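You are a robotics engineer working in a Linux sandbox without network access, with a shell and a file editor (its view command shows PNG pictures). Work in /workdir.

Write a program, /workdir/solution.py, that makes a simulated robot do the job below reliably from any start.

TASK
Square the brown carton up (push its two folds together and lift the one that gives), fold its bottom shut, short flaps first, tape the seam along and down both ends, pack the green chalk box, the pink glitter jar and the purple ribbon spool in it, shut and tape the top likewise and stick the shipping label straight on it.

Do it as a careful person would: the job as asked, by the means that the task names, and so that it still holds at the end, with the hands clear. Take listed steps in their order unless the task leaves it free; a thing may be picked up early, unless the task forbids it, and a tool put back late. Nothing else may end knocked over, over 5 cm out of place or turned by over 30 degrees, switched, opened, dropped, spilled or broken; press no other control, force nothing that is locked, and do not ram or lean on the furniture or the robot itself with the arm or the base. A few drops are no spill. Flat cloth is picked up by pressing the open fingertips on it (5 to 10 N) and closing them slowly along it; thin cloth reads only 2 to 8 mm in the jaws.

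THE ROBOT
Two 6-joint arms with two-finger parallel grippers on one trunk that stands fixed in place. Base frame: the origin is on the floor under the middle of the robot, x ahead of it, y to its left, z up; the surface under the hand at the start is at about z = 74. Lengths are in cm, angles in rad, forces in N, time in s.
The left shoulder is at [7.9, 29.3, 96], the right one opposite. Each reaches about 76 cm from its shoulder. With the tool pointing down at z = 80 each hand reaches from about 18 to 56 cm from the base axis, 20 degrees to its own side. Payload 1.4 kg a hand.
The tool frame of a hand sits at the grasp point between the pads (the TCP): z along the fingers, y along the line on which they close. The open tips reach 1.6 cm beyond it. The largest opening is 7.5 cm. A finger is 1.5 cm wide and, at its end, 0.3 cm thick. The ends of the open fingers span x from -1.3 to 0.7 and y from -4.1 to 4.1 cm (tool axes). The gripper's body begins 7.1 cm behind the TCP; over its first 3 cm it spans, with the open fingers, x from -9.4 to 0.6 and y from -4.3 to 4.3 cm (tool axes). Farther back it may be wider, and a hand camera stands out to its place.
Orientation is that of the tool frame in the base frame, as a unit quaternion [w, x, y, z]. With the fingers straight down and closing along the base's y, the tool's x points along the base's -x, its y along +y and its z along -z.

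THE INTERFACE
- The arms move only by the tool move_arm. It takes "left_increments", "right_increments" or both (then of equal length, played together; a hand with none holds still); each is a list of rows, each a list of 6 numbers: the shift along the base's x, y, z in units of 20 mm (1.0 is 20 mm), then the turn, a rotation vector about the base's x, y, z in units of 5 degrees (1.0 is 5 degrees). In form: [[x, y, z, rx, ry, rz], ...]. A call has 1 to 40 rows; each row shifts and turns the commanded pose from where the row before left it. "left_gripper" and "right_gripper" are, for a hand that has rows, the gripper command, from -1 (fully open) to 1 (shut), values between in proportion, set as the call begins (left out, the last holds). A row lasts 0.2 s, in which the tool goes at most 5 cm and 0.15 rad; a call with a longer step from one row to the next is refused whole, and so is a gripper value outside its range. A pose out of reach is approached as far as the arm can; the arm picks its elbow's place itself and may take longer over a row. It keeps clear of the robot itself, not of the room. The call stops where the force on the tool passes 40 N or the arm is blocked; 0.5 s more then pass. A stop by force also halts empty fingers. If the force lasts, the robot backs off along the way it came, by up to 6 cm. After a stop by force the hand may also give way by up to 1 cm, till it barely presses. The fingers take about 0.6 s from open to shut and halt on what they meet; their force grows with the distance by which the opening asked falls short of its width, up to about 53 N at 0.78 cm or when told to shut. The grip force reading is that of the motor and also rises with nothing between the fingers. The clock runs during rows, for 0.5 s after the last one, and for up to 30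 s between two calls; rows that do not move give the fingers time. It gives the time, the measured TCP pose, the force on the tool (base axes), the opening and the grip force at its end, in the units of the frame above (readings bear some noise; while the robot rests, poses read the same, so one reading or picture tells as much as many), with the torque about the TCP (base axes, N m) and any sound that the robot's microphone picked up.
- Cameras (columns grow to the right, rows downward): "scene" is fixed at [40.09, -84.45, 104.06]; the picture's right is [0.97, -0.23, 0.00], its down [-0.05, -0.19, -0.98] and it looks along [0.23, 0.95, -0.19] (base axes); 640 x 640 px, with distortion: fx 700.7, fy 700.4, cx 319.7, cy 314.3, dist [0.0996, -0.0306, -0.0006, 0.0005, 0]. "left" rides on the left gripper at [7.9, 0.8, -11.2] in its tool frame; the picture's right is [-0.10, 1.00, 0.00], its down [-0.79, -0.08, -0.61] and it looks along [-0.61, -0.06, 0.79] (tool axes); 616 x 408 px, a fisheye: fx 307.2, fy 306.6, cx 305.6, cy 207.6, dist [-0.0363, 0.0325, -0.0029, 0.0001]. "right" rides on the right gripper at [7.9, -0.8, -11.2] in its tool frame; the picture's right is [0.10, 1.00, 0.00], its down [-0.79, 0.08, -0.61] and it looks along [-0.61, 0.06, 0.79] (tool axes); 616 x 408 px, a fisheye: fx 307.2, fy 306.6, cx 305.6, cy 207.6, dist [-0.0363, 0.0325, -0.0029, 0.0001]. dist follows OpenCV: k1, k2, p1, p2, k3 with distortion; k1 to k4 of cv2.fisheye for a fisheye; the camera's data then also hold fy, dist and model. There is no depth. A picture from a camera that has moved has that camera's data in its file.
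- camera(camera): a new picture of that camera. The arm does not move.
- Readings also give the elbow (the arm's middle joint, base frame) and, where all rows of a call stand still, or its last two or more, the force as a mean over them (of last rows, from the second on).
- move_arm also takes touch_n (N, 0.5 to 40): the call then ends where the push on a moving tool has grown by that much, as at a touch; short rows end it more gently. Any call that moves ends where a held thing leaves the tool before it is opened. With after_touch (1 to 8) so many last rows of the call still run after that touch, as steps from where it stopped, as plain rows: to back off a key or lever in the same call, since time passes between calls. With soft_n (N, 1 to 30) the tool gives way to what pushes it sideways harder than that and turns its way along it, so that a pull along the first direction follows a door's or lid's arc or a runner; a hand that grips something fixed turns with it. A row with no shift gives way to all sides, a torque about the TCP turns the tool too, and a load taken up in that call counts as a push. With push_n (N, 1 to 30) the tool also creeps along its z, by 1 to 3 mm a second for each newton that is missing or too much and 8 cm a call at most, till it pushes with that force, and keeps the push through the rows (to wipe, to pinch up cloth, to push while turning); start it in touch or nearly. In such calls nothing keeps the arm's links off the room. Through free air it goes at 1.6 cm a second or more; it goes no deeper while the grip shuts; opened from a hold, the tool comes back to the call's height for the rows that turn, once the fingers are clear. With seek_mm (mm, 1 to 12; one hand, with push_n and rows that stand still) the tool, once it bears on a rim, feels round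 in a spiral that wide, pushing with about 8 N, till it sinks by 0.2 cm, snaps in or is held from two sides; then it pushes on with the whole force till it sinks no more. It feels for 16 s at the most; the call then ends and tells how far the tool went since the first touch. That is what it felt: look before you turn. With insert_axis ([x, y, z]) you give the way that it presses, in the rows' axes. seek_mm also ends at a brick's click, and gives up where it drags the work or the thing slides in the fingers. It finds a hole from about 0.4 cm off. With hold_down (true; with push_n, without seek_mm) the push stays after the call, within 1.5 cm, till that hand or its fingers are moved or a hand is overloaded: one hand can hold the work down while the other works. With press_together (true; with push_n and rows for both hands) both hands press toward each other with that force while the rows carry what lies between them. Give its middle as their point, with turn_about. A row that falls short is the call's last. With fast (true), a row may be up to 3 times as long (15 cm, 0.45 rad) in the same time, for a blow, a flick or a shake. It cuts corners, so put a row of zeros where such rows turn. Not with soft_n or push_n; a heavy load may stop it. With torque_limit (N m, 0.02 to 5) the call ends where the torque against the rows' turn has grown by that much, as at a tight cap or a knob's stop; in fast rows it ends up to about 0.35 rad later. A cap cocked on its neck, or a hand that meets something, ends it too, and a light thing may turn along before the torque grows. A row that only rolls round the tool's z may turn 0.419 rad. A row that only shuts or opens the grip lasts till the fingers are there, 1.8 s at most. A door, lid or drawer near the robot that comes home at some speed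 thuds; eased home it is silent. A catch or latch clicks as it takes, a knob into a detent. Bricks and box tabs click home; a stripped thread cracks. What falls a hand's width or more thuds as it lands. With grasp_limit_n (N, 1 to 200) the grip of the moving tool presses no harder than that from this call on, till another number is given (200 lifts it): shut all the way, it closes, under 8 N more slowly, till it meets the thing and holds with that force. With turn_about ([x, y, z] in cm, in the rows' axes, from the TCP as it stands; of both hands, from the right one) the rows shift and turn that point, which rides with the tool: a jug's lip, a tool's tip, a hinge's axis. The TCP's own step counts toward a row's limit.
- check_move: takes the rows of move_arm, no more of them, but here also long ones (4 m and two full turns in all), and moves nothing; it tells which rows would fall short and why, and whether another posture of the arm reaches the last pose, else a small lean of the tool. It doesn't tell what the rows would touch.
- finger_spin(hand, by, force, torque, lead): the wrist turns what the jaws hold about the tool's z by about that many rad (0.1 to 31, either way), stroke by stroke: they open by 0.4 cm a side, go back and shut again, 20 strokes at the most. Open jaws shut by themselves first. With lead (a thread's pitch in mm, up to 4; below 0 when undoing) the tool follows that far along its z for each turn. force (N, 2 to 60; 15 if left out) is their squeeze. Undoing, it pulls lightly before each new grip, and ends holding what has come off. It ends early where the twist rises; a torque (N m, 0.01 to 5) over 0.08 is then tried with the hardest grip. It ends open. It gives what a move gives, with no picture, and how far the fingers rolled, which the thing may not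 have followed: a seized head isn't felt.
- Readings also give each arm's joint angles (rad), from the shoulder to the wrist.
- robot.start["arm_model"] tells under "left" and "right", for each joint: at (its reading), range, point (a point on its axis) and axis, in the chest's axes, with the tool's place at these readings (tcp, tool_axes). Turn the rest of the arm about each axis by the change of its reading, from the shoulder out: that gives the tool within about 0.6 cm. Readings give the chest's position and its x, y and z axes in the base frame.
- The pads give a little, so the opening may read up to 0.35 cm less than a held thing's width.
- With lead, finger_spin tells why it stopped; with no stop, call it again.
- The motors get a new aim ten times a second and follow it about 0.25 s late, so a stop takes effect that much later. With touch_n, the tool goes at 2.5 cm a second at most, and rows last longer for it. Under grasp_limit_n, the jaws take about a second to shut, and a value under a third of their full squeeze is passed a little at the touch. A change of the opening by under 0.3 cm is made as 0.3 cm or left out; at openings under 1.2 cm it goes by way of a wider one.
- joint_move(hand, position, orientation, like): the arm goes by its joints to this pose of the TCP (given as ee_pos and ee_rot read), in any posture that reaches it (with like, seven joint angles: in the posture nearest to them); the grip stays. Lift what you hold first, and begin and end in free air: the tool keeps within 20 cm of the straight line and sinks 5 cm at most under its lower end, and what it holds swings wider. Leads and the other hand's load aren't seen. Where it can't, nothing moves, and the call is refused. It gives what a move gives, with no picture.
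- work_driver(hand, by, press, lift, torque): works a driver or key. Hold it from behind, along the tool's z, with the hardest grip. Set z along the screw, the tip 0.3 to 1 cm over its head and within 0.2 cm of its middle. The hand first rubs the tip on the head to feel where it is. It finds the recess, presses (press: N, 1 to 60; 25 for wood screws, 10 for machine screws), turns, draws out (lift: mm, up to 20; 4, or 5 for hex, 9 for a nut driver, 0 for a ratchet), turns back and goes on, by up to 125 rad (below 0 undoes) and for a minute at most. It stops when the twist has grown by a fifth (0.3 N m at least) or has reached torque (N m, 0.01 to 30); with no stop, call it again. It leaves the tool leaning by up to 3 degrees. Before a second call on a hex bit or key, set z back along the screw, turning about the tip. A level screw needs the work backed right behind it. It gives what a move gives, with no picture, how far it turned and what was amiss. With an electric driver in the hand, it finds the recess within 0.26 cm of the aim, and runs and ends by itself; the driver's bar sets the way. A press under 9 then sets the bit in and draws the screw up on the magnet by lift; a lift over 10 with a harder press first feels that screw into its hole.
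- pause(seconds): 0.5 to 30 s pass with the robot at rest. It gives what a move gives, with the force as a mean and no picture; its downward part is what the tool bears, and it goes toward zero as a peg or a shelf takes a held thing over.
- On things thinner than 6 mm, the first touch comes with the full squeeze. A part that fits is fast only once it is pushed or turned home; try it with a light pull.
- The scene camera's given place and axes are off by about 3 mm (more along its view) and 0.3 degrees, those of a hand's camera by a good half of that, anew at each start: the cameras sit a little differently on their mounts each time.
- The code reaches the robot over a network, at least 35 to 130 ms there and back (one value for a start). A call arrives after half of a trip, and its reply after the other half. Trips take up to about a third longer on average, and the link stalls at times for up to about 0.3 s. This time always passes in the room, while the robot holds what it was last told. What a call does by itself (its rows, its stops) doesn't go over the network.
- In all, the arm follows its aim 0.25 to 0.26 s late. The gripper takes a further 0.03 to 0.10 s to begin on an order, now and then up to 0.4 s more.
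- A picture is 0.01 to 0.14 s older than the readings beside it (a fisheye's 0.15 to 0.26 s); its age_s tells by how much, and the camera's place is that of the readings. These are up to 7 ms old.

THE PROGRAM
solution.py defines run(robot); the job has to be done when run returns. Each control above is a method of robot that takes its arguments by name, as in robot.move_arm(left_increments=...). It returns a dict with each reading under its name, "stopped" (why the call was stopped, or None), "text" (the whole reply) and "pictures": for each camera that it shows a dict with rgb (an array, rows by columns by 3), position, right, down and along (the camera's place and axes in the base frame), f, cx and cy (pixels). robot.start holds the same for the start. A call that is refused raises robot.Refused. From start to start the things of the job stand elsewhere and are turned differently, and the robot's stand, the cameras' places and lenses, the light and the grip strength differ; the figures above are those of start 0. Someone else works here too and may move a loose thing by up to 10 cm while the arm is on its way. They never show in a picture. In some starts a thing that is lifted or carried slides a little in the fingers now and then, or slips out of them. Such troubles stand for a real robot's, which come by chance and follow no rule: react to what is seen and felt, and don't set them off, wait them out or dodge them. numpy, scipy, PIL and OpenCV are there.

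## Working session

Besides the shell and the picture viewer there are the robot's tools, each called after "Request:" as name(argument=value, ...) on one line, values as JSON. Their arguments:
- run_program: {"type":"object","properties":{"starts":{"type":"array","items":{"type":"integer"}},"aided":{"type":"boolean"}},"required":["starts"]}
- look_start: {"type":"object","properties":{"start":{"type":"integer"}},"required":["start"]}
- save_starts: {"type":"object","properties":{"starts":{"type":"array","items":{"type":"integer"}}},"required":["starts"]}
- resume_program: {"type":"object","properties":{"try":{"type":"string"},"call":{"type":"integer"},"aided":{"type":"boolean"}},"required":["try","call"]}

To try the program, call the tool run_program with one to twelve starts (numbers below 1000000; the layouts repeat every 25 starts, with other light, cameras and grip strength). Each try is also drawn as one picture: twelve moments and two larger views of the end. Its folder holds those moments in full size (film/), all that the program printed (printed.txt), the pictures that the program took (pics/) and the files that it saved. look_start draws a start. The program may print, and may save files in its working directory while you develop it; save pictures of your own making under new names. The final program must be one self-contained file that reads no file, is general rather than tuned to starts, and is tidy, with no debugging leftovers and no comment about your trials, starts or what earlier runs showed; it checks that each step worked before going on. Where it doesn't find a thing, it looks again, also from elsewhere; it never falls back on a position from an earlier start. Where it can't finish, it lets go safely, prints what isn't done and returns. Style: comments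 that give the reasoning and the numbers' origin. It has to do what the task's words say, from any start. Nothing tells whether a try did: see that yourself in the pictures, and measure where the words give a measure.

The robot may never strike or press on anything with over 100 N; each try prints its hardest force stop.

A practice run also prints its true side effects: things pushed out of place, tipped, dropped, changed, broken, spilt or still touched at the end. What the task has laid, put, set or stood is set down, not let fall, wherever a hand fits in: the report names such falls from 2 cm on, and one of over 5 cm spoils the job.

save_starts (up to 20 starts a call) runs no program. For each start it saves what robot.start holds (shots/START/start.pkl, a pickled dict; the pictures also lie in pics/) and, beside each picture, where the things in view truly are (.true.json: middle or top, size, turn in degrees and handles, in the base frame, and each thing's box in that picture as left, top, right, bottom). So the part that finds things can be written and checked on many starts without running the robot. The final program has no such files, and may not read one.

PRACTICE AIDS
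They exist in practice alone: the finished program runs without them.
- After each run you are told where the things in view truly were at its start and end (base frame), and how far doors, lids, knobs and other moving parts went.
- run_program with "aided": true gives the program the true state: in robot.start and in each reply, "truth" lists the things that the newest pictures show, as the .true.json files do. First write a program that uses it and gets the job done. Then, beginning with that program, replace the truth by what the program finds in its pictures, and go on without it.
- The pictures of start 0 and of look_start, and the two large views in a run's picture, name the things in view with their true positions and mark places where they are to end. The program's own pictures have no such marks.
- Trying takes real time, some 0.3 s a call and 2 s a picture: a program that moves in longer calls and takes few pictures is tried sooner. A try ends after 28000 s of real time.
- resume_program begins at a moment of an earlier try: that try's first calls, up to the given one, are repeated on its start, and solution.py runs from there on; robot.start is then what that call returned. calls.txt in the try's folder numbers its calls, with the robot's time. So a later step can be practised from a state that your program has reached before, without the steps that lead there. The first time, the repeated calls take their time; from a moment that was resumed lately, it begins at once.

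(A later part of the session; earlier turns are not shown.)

```bash
cd /workdir && cat src/00_head.py src/10_arm.py
```

```text
"""Square, tape, pack, seal and label a shipping carton with two soft arms."""
import cv2
import numpy as np
from scipy.ndimage import gaussian_filter, map_coordinates
from scipy.optimize import least_squares
from scipy.spatial.transform import Rotation

TABLE = 74.0  # height of the work top, cm
SIDES = {"left": 1, "right": -1}  # the sign of y on each arm's side


class Trouble(Exception):
    """A step did not work and could not be made good."""


# ---------------------------------------------------------------- geometry

def vec(*values):
    return np.array(values, float)


X, Y, Z = np.eye(3)
DOWN = np.diag([-1.0, 1.0, -1.0])  # fingers down, closing along the base's y


def unit(v):
    v = np.asarray(v, float)
    return v / np.linalg.norm(v)


def exp(v):
    """Rotation matrix of a rotation vector (rad)."""
    return cv2.Rodrigues(np.asarray(v, float).copy())[0]


def log(R):
    return Rotation.from_matrix(R).as_rotvec()


def rot(axis, degrees):
    return exp(unit(axis) * np.radians(degrees))


def sind(degrees):
    return np.sin(np.radians(degrees))


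def cosd(degrees):
    return np.cos(np.radians(degrees))


def heading(v):
    return np.degrees(np.arctan2(v[1], v[0]))


def wrap(degrees, period=360.0):
    return (degrees + period / 2) % period - period / 2


def axes(z, x=None, y=None):
    """Tool orientation with the fingers along z, and x (or y) as near as can be to the one given."""
    z = unit(z)
    if x is not None:
        x = unit(x - z * (x @ z))
        return np.column_stack([x, np.cross(z, x), z])
    y = unit(y - z * (y @ z))
    return np.column_stack([np.cross(y, z), y, z])


class Pose:
    """A frame: origin p and axes R (columns). a @ b chains frames; a(points) maps points."""

    def __init__(self, p=(0, 0, 0), R=np.eye(3)):
        self.p, self.R = np.array(p, float), np.array(R, float)

    def __matmul__(self, other):
        return Pose(self(other.p), self.R @ other.R)

    def __call__(self, points):
        return np.asarray(points, float) @ self.R.T + self.p

    def __add__(self, shift):
        return Pose(self.p + shift, self.R)

    def inv(self):
        return Pose(-self.R.T @ self.p, self.R.T)

    def turned(self, R, about):
        return Pose(about + R @ (self.p - about), R @ self.R)

    def toward(self, other, t):
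        return Pose(self.p + t * (other.p - self.p), exp(t * log(other.R @ self.R.T)) @ self.R)


TIP = vec(-0.1, 0, 1.6)  # middle of the shut fingertips in the tool frame


def tip_at(point, R, tip=TIP):
    """The tool pose that has its fingertips (or another point of it) at point."""
    return Pose(point - R @ tip, R)


def flat(x, y, yaw, z=TABLE):
    return Pose((x, y, z), rot(Z, yaw))


# ---------------------------------------------------------------- the arms
# Link lengths and joint ranges are those of robot.start["arm_model"], reduced to
# the six joints that move: turret, shoulder, elbow, wrist pitch, wrist swing, roll.

UPPER, FORE, FORE_BEND = 26.4, np.hypot(24.5, 6.0), np.arctan2(6.0, 24.5)
WRIST, HAND, HAND_SIDE = 7.4, 16.63, 4.4
LOW = vec(-2.583, -1.536, 0.035, -1.536, 0.035, -2.059)
HIGH = vec(3.019, 2.059, 3.054, 1.536, 3.107, 2.059)
AHEAD = np.array([[0, 0, 1.0], [0, 1, 0], [-1, 0, 0]])  # the tool with a straight wrist
# The servos act as springs (N m/rad: force reading against lag) with dry friction
# (N m: lag at rest times stiffness). Both are fed forward.
STIFFNESS = vec(80, 80, 80, 10, 10, 10)
FRICTION = vec(0.33, 1.05, 0.8, 0.105, 0.095, 0.07)
# Beyond the encoders the links bend (rad per N m) and have a little play (rad).
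BENDING = np.radians([0.1, 0.11, 0.06, 0.45, 0.45, 0.45])
PLAY = np.radians([0.16, 0.04, 0.04, 0.03, 0.07, 0.0])
CAMERA = vec(7.9, 0, -11.2)  # about where a hand's camera sits in the tool frame


def inverse(side, pose):
    """Joint angles for a tool pose, and how far (rad) they are from any limit (< 0: no reach)."""
    g, R = SIDES[side], pose.R
    w = pose.p - HAND * R[:, 2] - HAND_SIDE * R[:, 0] - (6, 30 * g, 96)
    turret = np.arctan2(w[1], w[0])
    c, s = np.cos(turret), np.sin(turret)
    M = np.array([[c, s, 0], [-s, c, 0], [0, 0, 1]]) @ R @ AHEAD.T
    swing, roll = np.arcsin(np.clip(M[1, 0], -1, 1)), np.arctan2(-M[1, 2], M[1, 1])
    pitch = (np.arctan2(-M[2, 0], M[0, 0]) + np.pi / 2) % (2 * np.pi) - np.pi / 2
    r, h = np.hypot(w[0], w[1]) - 2 - WRIST * np.cos(pitch), w[2] + WRIST * np.sin(pitch)
    span = np.hypot(r, h)
    bend = np.arccos(np.clip((span ** 2 - UPPER ** 2 - FORE ** 2) / (2 * UPPER * FORE), -1, 1))
    shoulder = np.arctan2(r, h) - np.arctan2(FORE * np.sin(bend), UPPER + FORE * np.cos(bend))
    elbow = bend + FORE_BEND
    q = vec(-g * turret, shoulder, elbow, pitch + np.pi / 2 - shoulder - elbow,
            np.pi / 2 + g * swing, -g * roll)
    return q, min((q - LOW).min(), (HIGH - q).min(), (UPPER + FORE - span) / 10)


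def chain(side, q):
    """The tool pose, and a point on each joint's axis and its direction."""
    g = SIDES[side]
    out, across = vec(np.cos(q[0]), -g * np.sin(q[0]), 0), vec(g * np.sin(q[0]), np.cos(q[0]), 0)
    base = vec(6, 30 * g, 96)
    shoulder = base + 2 * out
    elbow = shoulder + UPPER * (np.sin(q[1]) * out + np.cos(q[1]) * Z)
    lean = q[1] + q[2] - FORE_BEND
    wrist = elbow + FORE * (np.sin(lean) * out + np.cos(lean) * Z)
    lean = q[1] + q[2] + q[3]
    ahead = np.sin(lean) * out + np.cos(lean) * Z
    up = np.cross(ahead, across)
    hub = wrist + WRIST * ahead
    z = np.sin(q[4]) * ahead - g * np.cos(q[4]) * across
    y0 = np.cross(up, z)
    x, y = -np.cos(q[5]) * up - g * np.sin(q[5]) * y0, np.cos(q[5]) * y0 - g * np.sin(q[5]) * up
    pose = Pose(hub + HAND * z + HAND_SIDE * x, np.column_stack([x, y, z]))
    return (pose, np.array([base, shoulder, elbow, wrist, hub, hub]),
            np.array([-g * Z, across, across, across, g * up, -g * z]))


def forward(side, q):
    return chain(side, q)[0]


def torques(side, q, force, point):
    """Joint torques (N m) of a force (N, base axes) at a point of the tool (tool frame)."""
    pose, points, directions = chain(side, q)
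    return (np.cross(pose(point) - points, force) * directions).sum(1) / 100


def own_weight(side, q):
    """Joint torques of the arm's own weight; rough masses, as they only scale BENDING."""
    pose, points, directions = chain(side, q)
    places = [points[1:3].mean(0), points[2:4].mean(0), points[3:5].mean(0), points[4],
              points[4] + 7 * pose.R[:, 2]]
    total = np.zeros(6)
    for carried_by, mass, place in zip((2, 3, 4, 4, 6), (1.4, 1.0, 0.45, 0.35, 0.75), places):
        moment = (np.cross(place - points, -9.81 * mass * Z) * directions).sum(1) / 100
        total[:carried_by] += moment[:carried_by]
    return total


class Arm:
    """One arm: what it is told, where it is meant to be, and how its readings err."""

    def __init__(self, side):
        self.side = side
        self.error = np.zeros(15)  # joint zeros (rad), hand mount (cm, rad), arm's foot (cm)
        self.told = None  # the robot's commanded pose
        self.aim = None  # where the tool is truly meant to be
        self.read = None  # joint readings at the last reply
        self.way = np.zeros(6)  # way in which each joint last went, -1 to 1
        self.trim = np.zeros(6)  # what settling has added to the joint commands
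        self.weight, self.weight_at = 0.0, np.zeros(3)  # N, and its place in the tool frame
        self.push, self.push_at = np.zeros(3), TIP  # force that the tool is to exert

    def load(self, q, push):
        return (torques(self.side, q, -self.weight * Z, self.weight_at)
                - torques(self.side, q, push, self.push_at))

    def flex(self, q, push):
        return BENDING * (own_weight(self.side, q) + self.load(q, push)) - PLAY * self.way

    def true_pose(self, q, flex, error=None):
        e = self.error if error is None else error
        return forward(self.side, q + e[:6] + flex) @ Pose(e[6:9], exp(e[9:12])) + e[12:]

    def where(self):
        return self.true_pose(self.read, self.flex(self.read, self.push))

    def joints(self, pose, push=None):
        """The readings at which the tool is truly at pose, and their margin to the limits."""
        e = self.error
        q, margin = inverse(self.side, (pose + -e[12:]) @ Pose(e[6:9], exp(e[9:12])).inv())
        reach = margin if q[2] < FORE_BEND + 0.6 else 1.0
        q = q - e[:6] - self.flex(q, self.push if push is None else push)
        return q, min(reach, (q - LOW).min(), (HIGH - q).min())

    def command(self, q, push):
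        """Joint commands that hold the readings q against friction and load."""
        return q + self.trim + (FRICTION * self.way - self.load(q, push)) / STIFFNESS


class Rig:
    """Moves both arms in true coordinates."""

    def __init__(self, robot):
        self.robot = robot
        self.arms = {side: Arm(side) for side in SIDES}
        self.take(robot.start)
        for side, arm in self.arms.items():
            arm.told, arm.aim = self.reading(side), arm.where()

    def reading(self, side):
        w, x, y, z = self.reply[side + "_ee_rot"]
        return Pose(self.reply[side + "_ee_pos"], Rotation.from_quat([x, y, z, w]).as_matrix())

    def take(self, reply):
        self.reply = reply
        for side, arm in self.arms.items():
            arm.read = inverse(side, self.reading(side))[0]

    def where(self, side):
        return self.arms[side].where()

    def aim(self, side):
        return self.arms[side].aim

    def gap(self, side):
        return self.reply[side + "_finger_gap"]

    def margin(self, side, pose):
        return self.arms[side].joints(pose)[1]

    def play(self, paths, gaps=None, pushes=None, rest=0, **options):
        """Runs paths (side -> a pose for each row). gaps: jaw openings, cm. pushes: forces that
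        the tools are to exert by the last row. Returns None, or why the robot stopped short."""
        count = max(len(path) for path in paths.values())
        told = {}
        for side, path in paths.items():
            arm = self.arms[side]
            first, last = arm.push, np.asarray((pushes or {}).get(side, arm.push), float)
            before, told[side] = arm.joints(arm.aim)[0], []
            for k in range(count + rest):
                push = first + (last - first) * min(1, (k + 1) / count)
                q = arm.joints(path[min(k, len(path) - 1)], push)[0]
                arm.way = np.clip(arm.way + (q - before) / 0.002, -1, 1)
                before = q
                told[side].append(forward(side, np.clip(arm.command(q, push), LOW + 0.015, HIGH - 0.015)))
            arm.aim, arm.push = path[-1], last
        return self.send(told, gaps, **options)

    def send(self, told, gaps=None, **options):
        rows = {side: [] for side in told}
        for poses in zip(*told.values()):
            steps = {}
            for side, pose in zip(told, poses):
                arm = self.arms[side]
                steps[side] = np.r_[pose.p - arm.told.p, log(pose.R @ arm.told.R.T)]
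                arm.told = pose
            # A row may go 5 cm and 0.15 rad at most; longer ones are split.
            parts = max(int(max(np.linalg.norm(s[:3]) / 4.9, np.linalg.norm(s[3:]) / 0.148)) + 1
                        for s in steps.values())
            for side, step in steps.items():
                rows[side] += [(np.r_[step[:3] / 2, np.degrees(step[3:]) / 5] / parts).tolist()] * parts
        for first in range(0, len(rows[side]), 40):
            call = dict(options)
            for side in told:
                call[side + "_increments"] = rows[side][first:first + 40]
                if gaps and gaps.get(side) is not None:
                    call[side + "_gripper"] = float(np.clip(1 - 2 * gaps[side] / 7.5, -1, 1))
            self.take(self.robot.move_arm(**call))
            why = self.reply["stopped"] or " ".join(
                str(text) for name, text in self.reply.items() if "out of reach" in name)
            if why:
                # The robot has moved its commanded pose back to the tool.
                for side in told:
                    arm = self.arms[side]
                    arm.told, arm.trim, arm.way = self.reading(side), np.zeros(6), np.zeros(6)
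                    arm.aim = arm.where()
                return why
        return None

    def line(self, side, *poses, speed=2.0, spin=0.1, start=None):
        """Straight path through poses, at speed cm and spin rad a row."""
        path, a = [], start or self.aim(side)
        for b in poses:
            n = int(np.ceil(max(np.linalg.norm(b.p - a.p) / speed, np.linalg.norm(log(b.R @ a.R.T)) / spin, 1)))
            path += [a.toward(b, k / n) for k in range(1, n + 1)]
            a = b
        return path

    def swing(self, side, pose, speed=3.5, spin=0.13, start=None):
        """Path on which the joints turn evenly: it never leaves their ranges."""
        a, b = inverse(side, start or self.aim(side))[0], inverse(side, pose)[0]
        fine = [forward(side, a + (b - a) * t) for t in np.linspace(0, 1, 9)]
        n = 8 * max(max(np.linalg.norm(v.p - u.p) / speed, np.linalg.norm(log(v.R @ u.R.T)) / spin)
                    for u, v in zip(fine, fine[1:]))
        n = max(1, int(np.ceil(n)))
        return [forward(side, a + (b - a) * k / n) for k in range(1, n)] + [pose]

    def go(self, side, *poses, speed=2.0, spin=0.1, gap=None, push=None, **options):
        return self.play({side: self.line(side, *poses, speed=speed, spin=spin)}, {side: gap},
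                         None if push is None else {side: push}, **options)

    def shift(self, side, by, **options):
        return self.go(side, self.aim(side) + np.asarray(by, float), **options)

    def grip(self, side, gap, **options):
        return self.play({side: [self.aim(side)]}, {side: gap}, rest=2, **options)

    def lag(self, side, point=TIP):
        """How far a point of the tool is from where it is meant to be."""
        return self.where(side)(point) - self.aim(side)(point)

    def settle(self, *sides, within=0.12, point=TIP, tries=3):
        """In free air: trims the joint commands till the tools are where they are meant to be."""
        for _ in range(tries):
            told = {}
            for side in sides:
                if np.linalg.norm(self.lag(side, point)) > within:
                    arm = self.arms[side]
                    q = arm.joints(arm.aim)[0]
                    miss = q - arm.read
                    way = np.where(np.abs(miss) > 0.0015, np.sign(miss), arm.way)
                    # A joint that must go on is told to go farther; one that must turn back
                    # has its friction fed the other way, and keeps half of what it overshot.
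                    arm.trim += np.where(np.abs(miss) > 0.0015, np.where(way * arm.way > 0, 1.0, 0.3), 0) * miss
                    arm.way = way
                    told[side] = [forward(side, np.clip(arm.command(q, arm.push), LOW + 0.015, HIGH - 0.015))] * 2
            if not told:
                break
            self.send(told)

    def look(self, name):
        """A picture, with a hand camera's place made good by the arm's calibration."""
        picture = self.robot.camera(camera=name)["pictures"][name]
        return View(picture, self.arms.get(name), self.reading(name) if name in SIDES else None)
```

```bash
cd /workdir && cat src/20_view.py src/30_calib.py src/dev.py build.py tools/dev.py tools/last.sh; ls; ls runs
```

```text
# ---------------------------------------------------------------- pictures

class View:
    """A picture and its camera: projection both ways."""

    def __init__(self, picture, arm=None, reading=None):
        self.rgb = np.asarray(picture["rgb"])[..., :3]
        self.focal = vec(picture["f"], picture.get("fy", picture["f"]))
        self.centre = vec(picture["cx"], picture["cy"])
        self.dist = np.array(picture.get("dist", np.zeros(5)), float)
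        self.fisheye = picture.get("model") == "fisheye"
        self.pose = Pose(picture["position"], np.column_stack([picture[k] for k in ("right", "down", "along")]))
        self.arm = arm
        if arm is not None:
            self.mount = reading.inv() @ self.pose
            self.q, self.flex = arm.read, arm.flex(arm.read, arm.push)
            self.pose = self.placed(arm.error)

    def placed(self, error):
        return self.arm.true_pose(self.q, self.flex, error) @ self.mount

    def project(self, points, pose=None):
        pose = pose or self.pose
        local, k = (np.atleast_2d(points) - pose.p) @ pose.R, self.dist
        if self.fisheye:
            r = np.hypot(local[:, 0], local[:, 1]) + 1e-9
            t = np.minimum(np.arctan2(r, local[:, 2]), 1.6)
            xy = local[:, :2] * (t * np.polyval([k[3], k[2], k[1], k[0], 1], t * t) / r)[:, None]
        else:
            xy = np.clip(local[:, :2] / np.maximum(local[:, 2:], 1e-3), -1.2, 1.2)
            a, b = xy.T
            r2 = a * a + b * b
            xy = xy * np.polyval([k[4], k[1], k[0], 1], r2)[:, None] + np.column_stack(
                [2 * k[2] * a * b + k[3] * (r2 + 2 * a * a), k[2] * (r2 + 2 * b * b) + 2 * k[3] * a * b])
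        return xy * self.focal + self.centre

    def rays(self, pixels):
        xy, k = (np.atleast_2d(pixels) - self.centre) / self.focal, self.dist
        if self.fisheye:
            t = r = np.hypot(xy[:, 0], xy[:, 1]) + 1e-9
            for _ in range(8):
                t = r / np.polyval([k[3], k[2], k[1], k[0], 1], t * t)
            local = np.column_stack([xy * (np.sin(t) / r)[:, None], np.cos(t)])
        else:
            xy = cv2.undistortPoints(xy[:, None], np.eye(3), k)[:, 0]
            local = np.column_stack([xy, np.ones(len(xy))])
        return local / np.linalg.norm(local, axis=1)[:, None] @ self.pose.R.T

    def on_level(self, pixels, z):
        rays = self.rays(pixels)
        return self.pose.p + rays * ((z - self.pose.p[2]) / rays[:, 2])[:, None]

    def edges(self, channel, points, outward, along, reach, least):
        """For points on a model's edges: the pixel within reach px where channel drops most
        on the way out, the edge's normal in the picture, and whether the drop is over least."""
        pixels = self.project(points)
        tangent = self.project(points + 0.1 * along) - pixels
        normal = tangent[:, ::-1] * (1, -1) / (np.linalg.norm(tangent, axis=1)[:, None] + 1e-9)
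        normal *= np.sign(((self.project(points + 0.1 * outward) - pixels) * normal).sum(1))[:, None]
        t = np.arange(-reach - 2, reach + 2.01, 0.5)
        track = pixels[:, None] + normal[:, None] * t[None, :, None]
        values = map_coordinates(channel, [track[..., 1], track[..., 0]], order=1, cval=np.nan)
        drop = np.nan_to_num(values[:, :-4] - values[:, 4:])
        i, rows = np.clip(drop.argmax(1), 1, drop.shape[1] - 2), np.arange(len(points))
        a, b, c = drop[rows, i - 1], drop[rows, i], drop[rows, i + 1]
        offset = t[i + 2] + 0.5 * np.clip((a - c) / (2 * (a - 2 * b + c) - 1e-9), -1, 1)
        return pixels + normal * offset[:, None], normal, b > least

    def brown(self):
        """Red less blue: high on card, about nil on the grey table and on the card's dark edges."""
        rgb = self.rgb.astype(np.float32)
        return gaussian_filter(rgb[..., 0] - rgb[..., 2], 0.7)


def sample_edges(segments, spacing=0.7):
    """(start, end, outward) segments as points with their outward and along directions."""
    points, outward, along = [], [], []
    for a, b, out in segments:
        a, b = np.asarray(a, float), np.asarray(b, float)
        for t in np.linspace(0, 1, int(np.linalg.norm(b - a) / spacing) + 2):
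            points.append(a + t * (b - a))
            outward.append(out)
            along.append(unit(b - a))
    return np.array(points), np.array(outward, float), np.array(along)


# ---------------------------------------------------------------- the flat carton
# Frame: origin on the table under its middle, x from the raised fold (where the long wall
# lies on top) to the low fold, y along the folds. Sizes are fitted to its outline in pictures.

def flat_outline(slots):
    """Edges of the flat carton's upper face, which slopes from 1.25 cm to 0.76 at the low fold."""
    segments = [((-17, -4.5, 1.25), (-17, 4.5, 1.25), -X), ((17, -4.2, 0.76), (17, 4.2, 0.76), X)]
    for g in (1, -1):
        segments += [((-16.2, 12.12 * g, 1.25), (2.2, 12.12 * g, 1.25), g * Y),
                     ((3.8, 11.8 * g, 1.23), (16.1, 11.8 * g, 0.79), g * Y),
                     ((-16.67, 5.6 * g, 1.25), (-16.67, 11.6 * g, 1.25), -X),
                     ((16.62, 5.4 * g, 0.77), (16.62, 11.3 * g, 0.77), X)]
        if slots:
            segments += [((2.65, 5.8 * g, 1.25), (2.65, 11.2 * g, 1.25), X),
                         ((3.28, 5.8 * g, 1.24), (3.28, 11.2 * g, 1.24), -X)]
    return sample_edges(segments)


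def match_flat(view, carton):
    """Finds the flat carton's outline in one picture, letting the camera move freely about the
    tool. Returns model points, their pixels and the edges' normals, or None."""
    channel, first = view.brown(), view.pose
    pivot, move = first(vec(0, 0, 13)), np.zeros(6)

    def moved(m):
        return first.turned(exp(m[3:]), pivot) + m[:3]

    for reach in (35, 20, 10, 4, 2.5, 2):
        points, outward, along = flat_outline(reach < 5)
        view.pose = moved(move)
        pixels, normals, ok = view.edges(channel, carton(points), outward @ carton.R.T, along @ carton.R.T, reach, 12)
        view.pose = first
        if ok.sum() < 40:
            return None
        points, pixels, normals = points[ok], pixels[ok], normals[ok]

        def misses(m):
            off = ((view.project(carton(points), moved(m)) - pixels) * normals).sum(1)
            return np.r_[off, m[:3] * 0.3, m[3:] * 3]

        move = least_squares(misses, move, loss="cauchy", f_scale=max(0.5, reach / 5), max_nfev=12).x
    close = np.abs(misses(move)[:-6]) < 1.0
    return (points[close], pixels[close], normals[close]) if close.sum() > 90 else None


def calibrate(rig, carton, matches):
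    """Fits both arms' errors and the carton's place to all pictures of it at once."""
    # How far each unknown is expected to be off: joint zeros, hand mount, the arm's foot;
    # then the fixed camera (3 mm and 0.3 degrees by its data sheet).
    arm_spread = np.r_[np.radians([1, 1.5, 1.5, 3, 2, 2]), [0.3] * 3, np.radians([0.5] * 3), [0.25] * 3]
    spread = np.r_[arm_spread, arm_spread, [0.3] * 3, np.radians([0.3] * 3)]

    def misses(u):
        e, place, out = u[:36] * spread, flat(*u[36:]), [u[:36] * 2.5]
        for view, (points, pixels, normals) in matches:
            if view.arm is None:
                pose = view.pose @ Pose(e[30:33], exp(e[33:]))
            else:
                pose = view.placed(e[:15] if view.arm.side == "left" else e[15:30])
            out.append(((view.project(place(points), pose) - pixels) * normals).sum(1) * 0.5)
        return np.concatenate(out)

    u = np.r_[rig.arms["left"].error, rig.arms["right"].error, np.zeros(6)] / spread
    u = least_squares(misses, np.r_[u, carton.p[:2], heading(carton.R[:, 0])], max_nfev=10).x
    for side, error in zip(SIDES, (u[:30] * spread[:30]).reshape(2, 15)):
        arm = rig.arms[side]
        q = arm.joints(arm.aim)[0]
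        arm.error = error
        arm.aim = arm.true_pose(q, arm.flex(q, arm.push))
    return flat(*u[36:]), np.median(np.abs(misses(u)[36:])) * 2


PARK = {side: Pose((27, 52 * g, 99), rot(Y, -20) @ DOWN) for side, g in SIDES.items()}
GAZE = unit((-0.42, 0, 0.9))  # a line of sight (tool axes) that passes clear over the fingers


def survey_poses(rig, side, target, count):
    """Poses that look at target with the joints as differently set as can be."""
    random, found = np.random.default_rng(1), []
    for _ in range(6000):
        ray = unit(vec(random.uniform(-0.5, 0.9), random.uniform(-0.9, 0.9), -1))
        eye = target - ray * random.uniform(27, 42)
        R = axes(ray, x=rot(Z, random.uniform(-110, 110)) @ -X) @ axes(GAZE, x=X).T
        pose = tip_at(eye, R, CAMERA)
        hand = pose([(0, 0, 2), (-10, 0, -6), CAMERA])
        if hand[:, 0].min() < 23 or hand[:, 0].max() > 58 or hand[:, 2].min() < 86:
            continue
        q, margin = inverse(side, pose)
        if margin > 0.15:
            found.append((q, pose))
        if len(found) == 150:
            break
    chosen = found[:1]
    while 0 < len(chosen) < min(count, len(found)):
        chosen.append(max(found, key=lambda a: min(np.linalg.norm((a[0] - b[0]) * (2, 1, 1, 1, 1, 0.6)) for b in chosen)))
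    order, q = [], rig.arms[side].read
    while chosen:
        q, pose = chosen.pop(int(np.argmin([np.abs(a[0] - q).max() for a in chosen])))
        order.append(pose)
    return order


def survey(rig, carton):
    matches = []
    scene = rig.look("scene")
    rig.play({side: rig.swing(side, PARK[side]) for side in SIDES})
    scene = rig.look("scene")
    match = match_flat(scene, carton)
    if match:
        matches.append((scene, match))
    for side in ("right", "left"):
        for pose in survey_poses(rig, side, carton.p, 8):
            path = rig.swing(side, pose)
            if min(p(TIP)[2] for p in path) < 84:
                continue
            rig.play({side: path}, rest=2)
            view = rig.look(side)
            match = match_flat(view, carton)
            if match:
                matches.append((view, match))
        rig.play({side: rig.swing(side, PARK[side])})
    carton, miss = calibrate(rig, carton, matches)
    note("calibrated", len(matches), miss, carton.p, heading(carton.R[:, 0]), [np.r_[np.degrees(a.error[:6]), a.error[6:9], a.error[12:]] for a in rig.arms.values()])
    return carton


# ======================= development hooks (not in the final program)
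import pickle, base64, time
np.set_printoptions(precision=2, suppress=True, linewidth=200)
_log = open('log.txt', 'w')
def note(*a): print(*[round(float(x), 2) if isinstance(x, (float, np.floating)) else x for x in a], file=_log, flush=True)
f1 = lambda v: ' '.join('%.1f' % x for x in v)
f0 = lambda v: '(' + ' '.join('%d' % round(x) for x in v) + ')'
class Counted:
    def __init__(s, robot, n=0): s.r = robot; s.n = n; s.start = robot.start; s.Refused = robot.Refused; s.truth = {}; s.see(robot.start)
    def see(s, r):
        if r.get('truth'): s.truth = {t['name'].replace('brown carton ', ''): t for t in r['truth']}
    def __getattr__(s, k):
        f = getattr(s.r, k)
        def g(**kw):
            r = f(**kw); s.n += 1; s.see(r); return r
        return g
VERBOSE = [0]
_send = Rig.send
def _send2(self, told, gaps=None, **o):
    why = _send(self, told, gaps, **o)
    if why: note('  STOP', self.robot.n, why[:140])
    snd = [str(v) for k, v in self.reply.items() if 'sound' in k or 'hear' in k]
    if snd: note('  SOUND', self.robot.n, snd)
    if VERBOSE[0]: st(self, '', *told)
    return why
Rig.send = _send2
_play = Rig.play
def _play2(self, paths, *a, **o):
    for s, P in paths.items():
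        q, m = min((self.arms[s].joints(p) for p in P), key=lambda x: x[1])
        if m < 0.01: note('  !! margin', self.robot.n, s, m, q)
    return _play(self, paths, *a, **o)
Rig.play = _play2
def st(rig, tag='', *sides):
    for s in sides or SIDES:
        w = rig.where(s)
        note(f'#{rig.robot.n} {tag} {s[0]} tip', f1(w(TIP)), 'lag', f1(rig.lag(s)), f0(np.degrees(log(w.R @ rig.aim(s).R.T))), 'F', f0(rig.reply[s + '_wrist_force']), 'g', rig.gap(s))
def angles(rig, cam=None, tag=''):
    if cam: rig.look(cam)
    T = rig.robot.truth; t = T.get('brown carton')
    note(f'  #{rig.robot.n} {tag}', ' '.join(sorted(k[0] + {'w': 'W', 'b': 'B', 't': 'T'}[k.split()[1][0]] + '=%.3g' % v['now'] for k, v in T.items() if 'now' in v and len(k.split()) > 1 and k.split()[1][0] in 'wbt')), t and (t['centre'], t['yaw'], t['tilt']))
def checkpoint(name, rig, **state):
    robot, reply = rig.robot, rig.reply; rig.robot = None; rig.reply = {k: v for k, v in reply.items() if k != 'pictures'}
    pickle.dump((robot.n, _plain((rig, state))), open(f'ckpt_{name}.pkl', 'wb')); rig.robot, rig.reply = robot, reply
    note('CKPT', name, robot.n, reply['clock'])
def _plain(o):
    if type(o).__module__ not in ('builtins', 'numpy') and hasattr(o, '__dict__'): return ('__obj__', type(o).__name__, _plain(o.__dict__))
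    if isinstance(o, dict): return {k: _plain(v) for k, v in o.items()}
    if isinstance(o, (list, tuple)): return type(o)(_plain(v) for v in o)
    return o
def _rich(o):
    if isinstance(o, tuple) and len(o) == 3 and isinstance(o[0], str) and o[0] == '__obj__':
        x = object.__new__(globals()[o[1]]); x.__dict__.update(_rich(o[2])); return x
    if isinstance(o, dict): return {k: _rich(v) for k, v in o.items()}
    if isinstance(o, (list, tuple)): return type(o)(_rich(v) for v in o)
    return o
def restore(robot):
    n, o = pickle.loads(base64.b64decode(CKPT)); rig, state = _rich(o)
    rig.robot = Counted(robot, n); return rig, state
def true_flat(rig):
    t = rig.robot.truth['back wall']; u = unit(vec(*t['centre'][:2], 0) - vec(*t['pivot'][:2], 0))
    return flat(*(vec(*t['pivot']) + 17 * u)[:2], heading(u))
#!/usr/bin/env python3
"""build.py [exp file] [run folder:checkpoint name]  -> solution.py (dev build)"""
import sys,glob,base64,pickle,os
os.chdir('/workdir')
exp=sys.argv[1] if len(sys.argv)>1 else 'exp.py'
s=''.join(open(f).read() for f in sorted(glob.glob('src/[0-9]*.py')))+open('src/dev.py').read()
ck='None'
if len(sys.argv)>2:
    run,name=sys.argv[2].split(':'); d=glob.glob(f'runs/{run}*')[0]; raw=open(f'{d}/ckpt_{name}.pkl','rb').read()
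    ck=repr(base64.b64encode(raw).decode()); print('resume',os.path.basename(d),'call',pickle.loads(raw)[0])
s+=f'CKPT={ck}\n'+open(exp).read()
compile(s,'solution.py','exec'); open('solution.py','w').write(s)
import os,sys,glob,pickle,json
sys.path.insert(0,'/workdir/tools')
_c=os.getcwd(); os.chdir('/tmp')
for _f in sorted(glob.glob('/workdir/src/[0-9]*.py'))+['/workdir/src/dev.py']: exec(compile(open(_f).read(),_f,'exec'))
os.chdir(_c); _log=sys.stdout
import camlib as cl
from mont import mont
#!/bin/bash
# prints the log of the newest run(s)
for d in $(ls -d /workdir/runs/* | sort | tail -${1:-1}); do echo $d; cat $d/log.txt; done
build.py
exp.py
lib0.py
pics
runs
shots
solution.py
src
start0
tools
view
003_start8
004_start8
005_start0
006_start8
007_start8
008_start8
009_start8
010_start8
011_start23
011_start8
012_start23
012_start8
013_start8
```

```bash
cd /workdir && cat exp.py; cat runs/013_start8/log.txt; cat runs/013_start8/calls.txt | head -70; cat shots/8/*scene*.true.json 2>/dev/null | head -c 6000; ls shots/8 shots/8/pics
```

```text
def run(robot):
    rig=Rig(Counted(robot)); rig.look('scene')
    c0=true_flat(rig); note(c0.p,heading(c0.R[:,0]))
    carton=survey(rig,c0)
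    checkpoint('cal',rig,carton=carton)
    for side,y in (('right',-42),('left',-2)):
      for x,R in ((38,DOWN),(52,rot(Y,-15)@rot(X,-40*SIDES[side])@DOWN)):
        rig.play({side:rig.swing(side,tip_at(vec(x,y,82),R))},{side:0}); st(rig,'swing',side)
        rig.go(side,tip_at(vec(x,y,76),R)); st(rig,'line',side); rig.settle(side); st(rig,'settled',side)
        rig.go(side,tip_at(vec(x,y,72.8),R),speed=0.4); st(rig,'table',side)
        rig.go(side,tip_at(vec(x,y,84),R))
      rig.play({side:rig.swing(side,PARK[side])})
[ 47. -22.  74.] 90.0
calibrated 16 0.43 [ 47.77 -22.45  74.  ] 89.16 [array([ 0.76, -1.54,  0.15, -5.1 , -0.04, -0.61,  0.36,  0.37, -0.3 , -0.24, -0.04, -0.01]), array([ 0.09, -1.41, -0.41, -1.09,  2.41,  4.24, -0.38,  0.07,  0.11,  0.13,  0.06, -0.25])]
CKPT cal 38 65.4
#39 swing r tip 38.6 -42.1 82.3 lag 0.6 -0.1 0.3 (0 -1 0) F (-3 1 2) g 0.0
#40 line r tip 37.9 -41.9 76.1 lag -0.1 0.1 0.1 (0 0 0) F (2 -2 2) g 0.0
#43 settled r tip 38.2 -42.0 76.0 lag 0.2 -0.0 0.0 (0 0 0) F (-4 1 -1) g 0.0
#44 table r tip 38.2 -42.0 73.8 lag 0.2 0.0 1.0 (0 -1 0) F (-3 1 9) g 0.0
  !! margin 45 right -0.13 [-0.47  1.41  0.24  1.67  0.81 -0.71]
#46 swing r tip 54.8 -43.3 81.5 lag 2.8 -1.3 -0.5 (-4 -7 0) F (-4 2 2) g 0.0
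  !! margin 46 right -0.0 [-0.48  1.36  0.42  1.54  0.81 -0.71]
#47 line r tip 51.9 -41.8 75.7 lag -0.1 0.2 -0.3 (0 0 0) F (0 0 1) g 0.0
#49 settled r tip 52.0 -42.1 76.0 lag -0.0 -0.1 0.0 (0 0 0) F (0 0 0) g 0.0
#50 table r tip 51.9 -41.9 74.8 lag -0.1 0.1 2.0 (1 1 0) F (3 -2 7) g 0.0
  !! margin 50 right -0.17 [-0.48  1.37  0.24  1.71  0.81 -0.71]
  !! margin 51 right -0.07 [-0.52  1.19  0.49  1.6   0.86 -0.73]
#53 swing l tip 38.0 -2.1 82.1 lag -0.0 -0.1 0.1 (0 0 0) F (-2 2 0) g 0.0
#54 line l tip 37.8 -2.1 76.0 lag -0.2 -0.1 -0.0 (0 0 0) F (1 -1 2) g 0.0
#57 settled l tip 38.4 -1.8 75.7 lag 0.4 0.2 -0.3 (0 0 1) F (2 -2 -2) g 0.0
#58 table l tip 38.2 -2.0 74.2 lag 0.2 -0.0 1.4 (0 0 0) F (-1 2 7) g 0.0
#60 swing l tip 52.1 -1.7 81.9 lag 0.1 0.3 -0.1 (0 0 0) F (-1 -1 0) g 0.0
#61 line l tip 52.2 -1.8 76.0 lag 0.2 0.2 -0.0 (0 0 0) F (-2 1 2) g 0.0
#64 settled l tip 51.8 -2.2 76.0 lag -0.2 -0.2 -0.0 (0 0 0) F (-2 1 -1) g 0.0
#65 table l tip 52.6 -2.6 74.6 lag 0.6 -0.6 1.8 (-1 -1 -1) F (-7 2 6) g 0.0
1 0.1 s camera
2 0.1 s camera
3 3.2 s move_arm
4 3.2 s camera
5 6.1 s move_arm
6 6.2 s camera
7 9.8 s move_arm
8 9.9 s camera
9 13.5 s move_arm
10 13.6 s camera
11 15.8 s move_arm
12 15.9 s camera
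13 22.9 s move_arm
14 23.0 s camera
15 25.5 s move_arm
16 25.5 s camera
17 27.8 s move_arm
18 27.8 s camera
19 30.2 s move_arm
20 30.3 s camera
21 33.8 s move_arm
22 39.6 s move_arm
23 39.7 s camera
24 41.3 s move_arm
25 41.4 s camera
26 44.6 s move_arm
27 44.7 s camera
28 46.7 s move_arm
29 46.8 s camera
30 52.2 s move_arm
31 52.2 s camera
32 54.5 s move_arm
33 54.5 s camera
34 56.4 s move_arm
35 56.4 s camera
36 58.9 s move_arm
37 58.9 s camera
38 65.4 s move_arm
39 67.9 s move_arm
40 69.1 s move_arm
41 70.0 s move_arm
42 71.0 s move_arm
43 72.0 s move_arm
44 74.3 s move_arm
45 76.1 s move_arm
46 78.3 s move_arm
47 79.6 s move_arm
48 80.6 s move_arm
49 81.5 s move_arm
50 83.9 s move_arm
51 85.9 s move_arm
52 88.5 s move_arm
53 93.6 s move_arm
54 94.8 s move_arm
55 95.7 s move_arm
56 96.7 s move_arm
57 97.7 s move_arm
58 100.0 s move_arm
59 101.8 s move_arm
60 103.6 s move_arm
61 104.8 s move_arm
62 105.7 s move_arm
63 106.7 s move_arm
64 107.7 s move_arm
65 110.0 s move_arm
66 111.8 s move_arm
67 117.0 s move_arm
shots/8:
pics
start.pkl

shots/8/pics:
000_left.json
000_left.png
000_left.true.json
000_right.json
000_right.png
000_right.true.json
000_scene.json
000_scene.png
000_scene.true.json
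```

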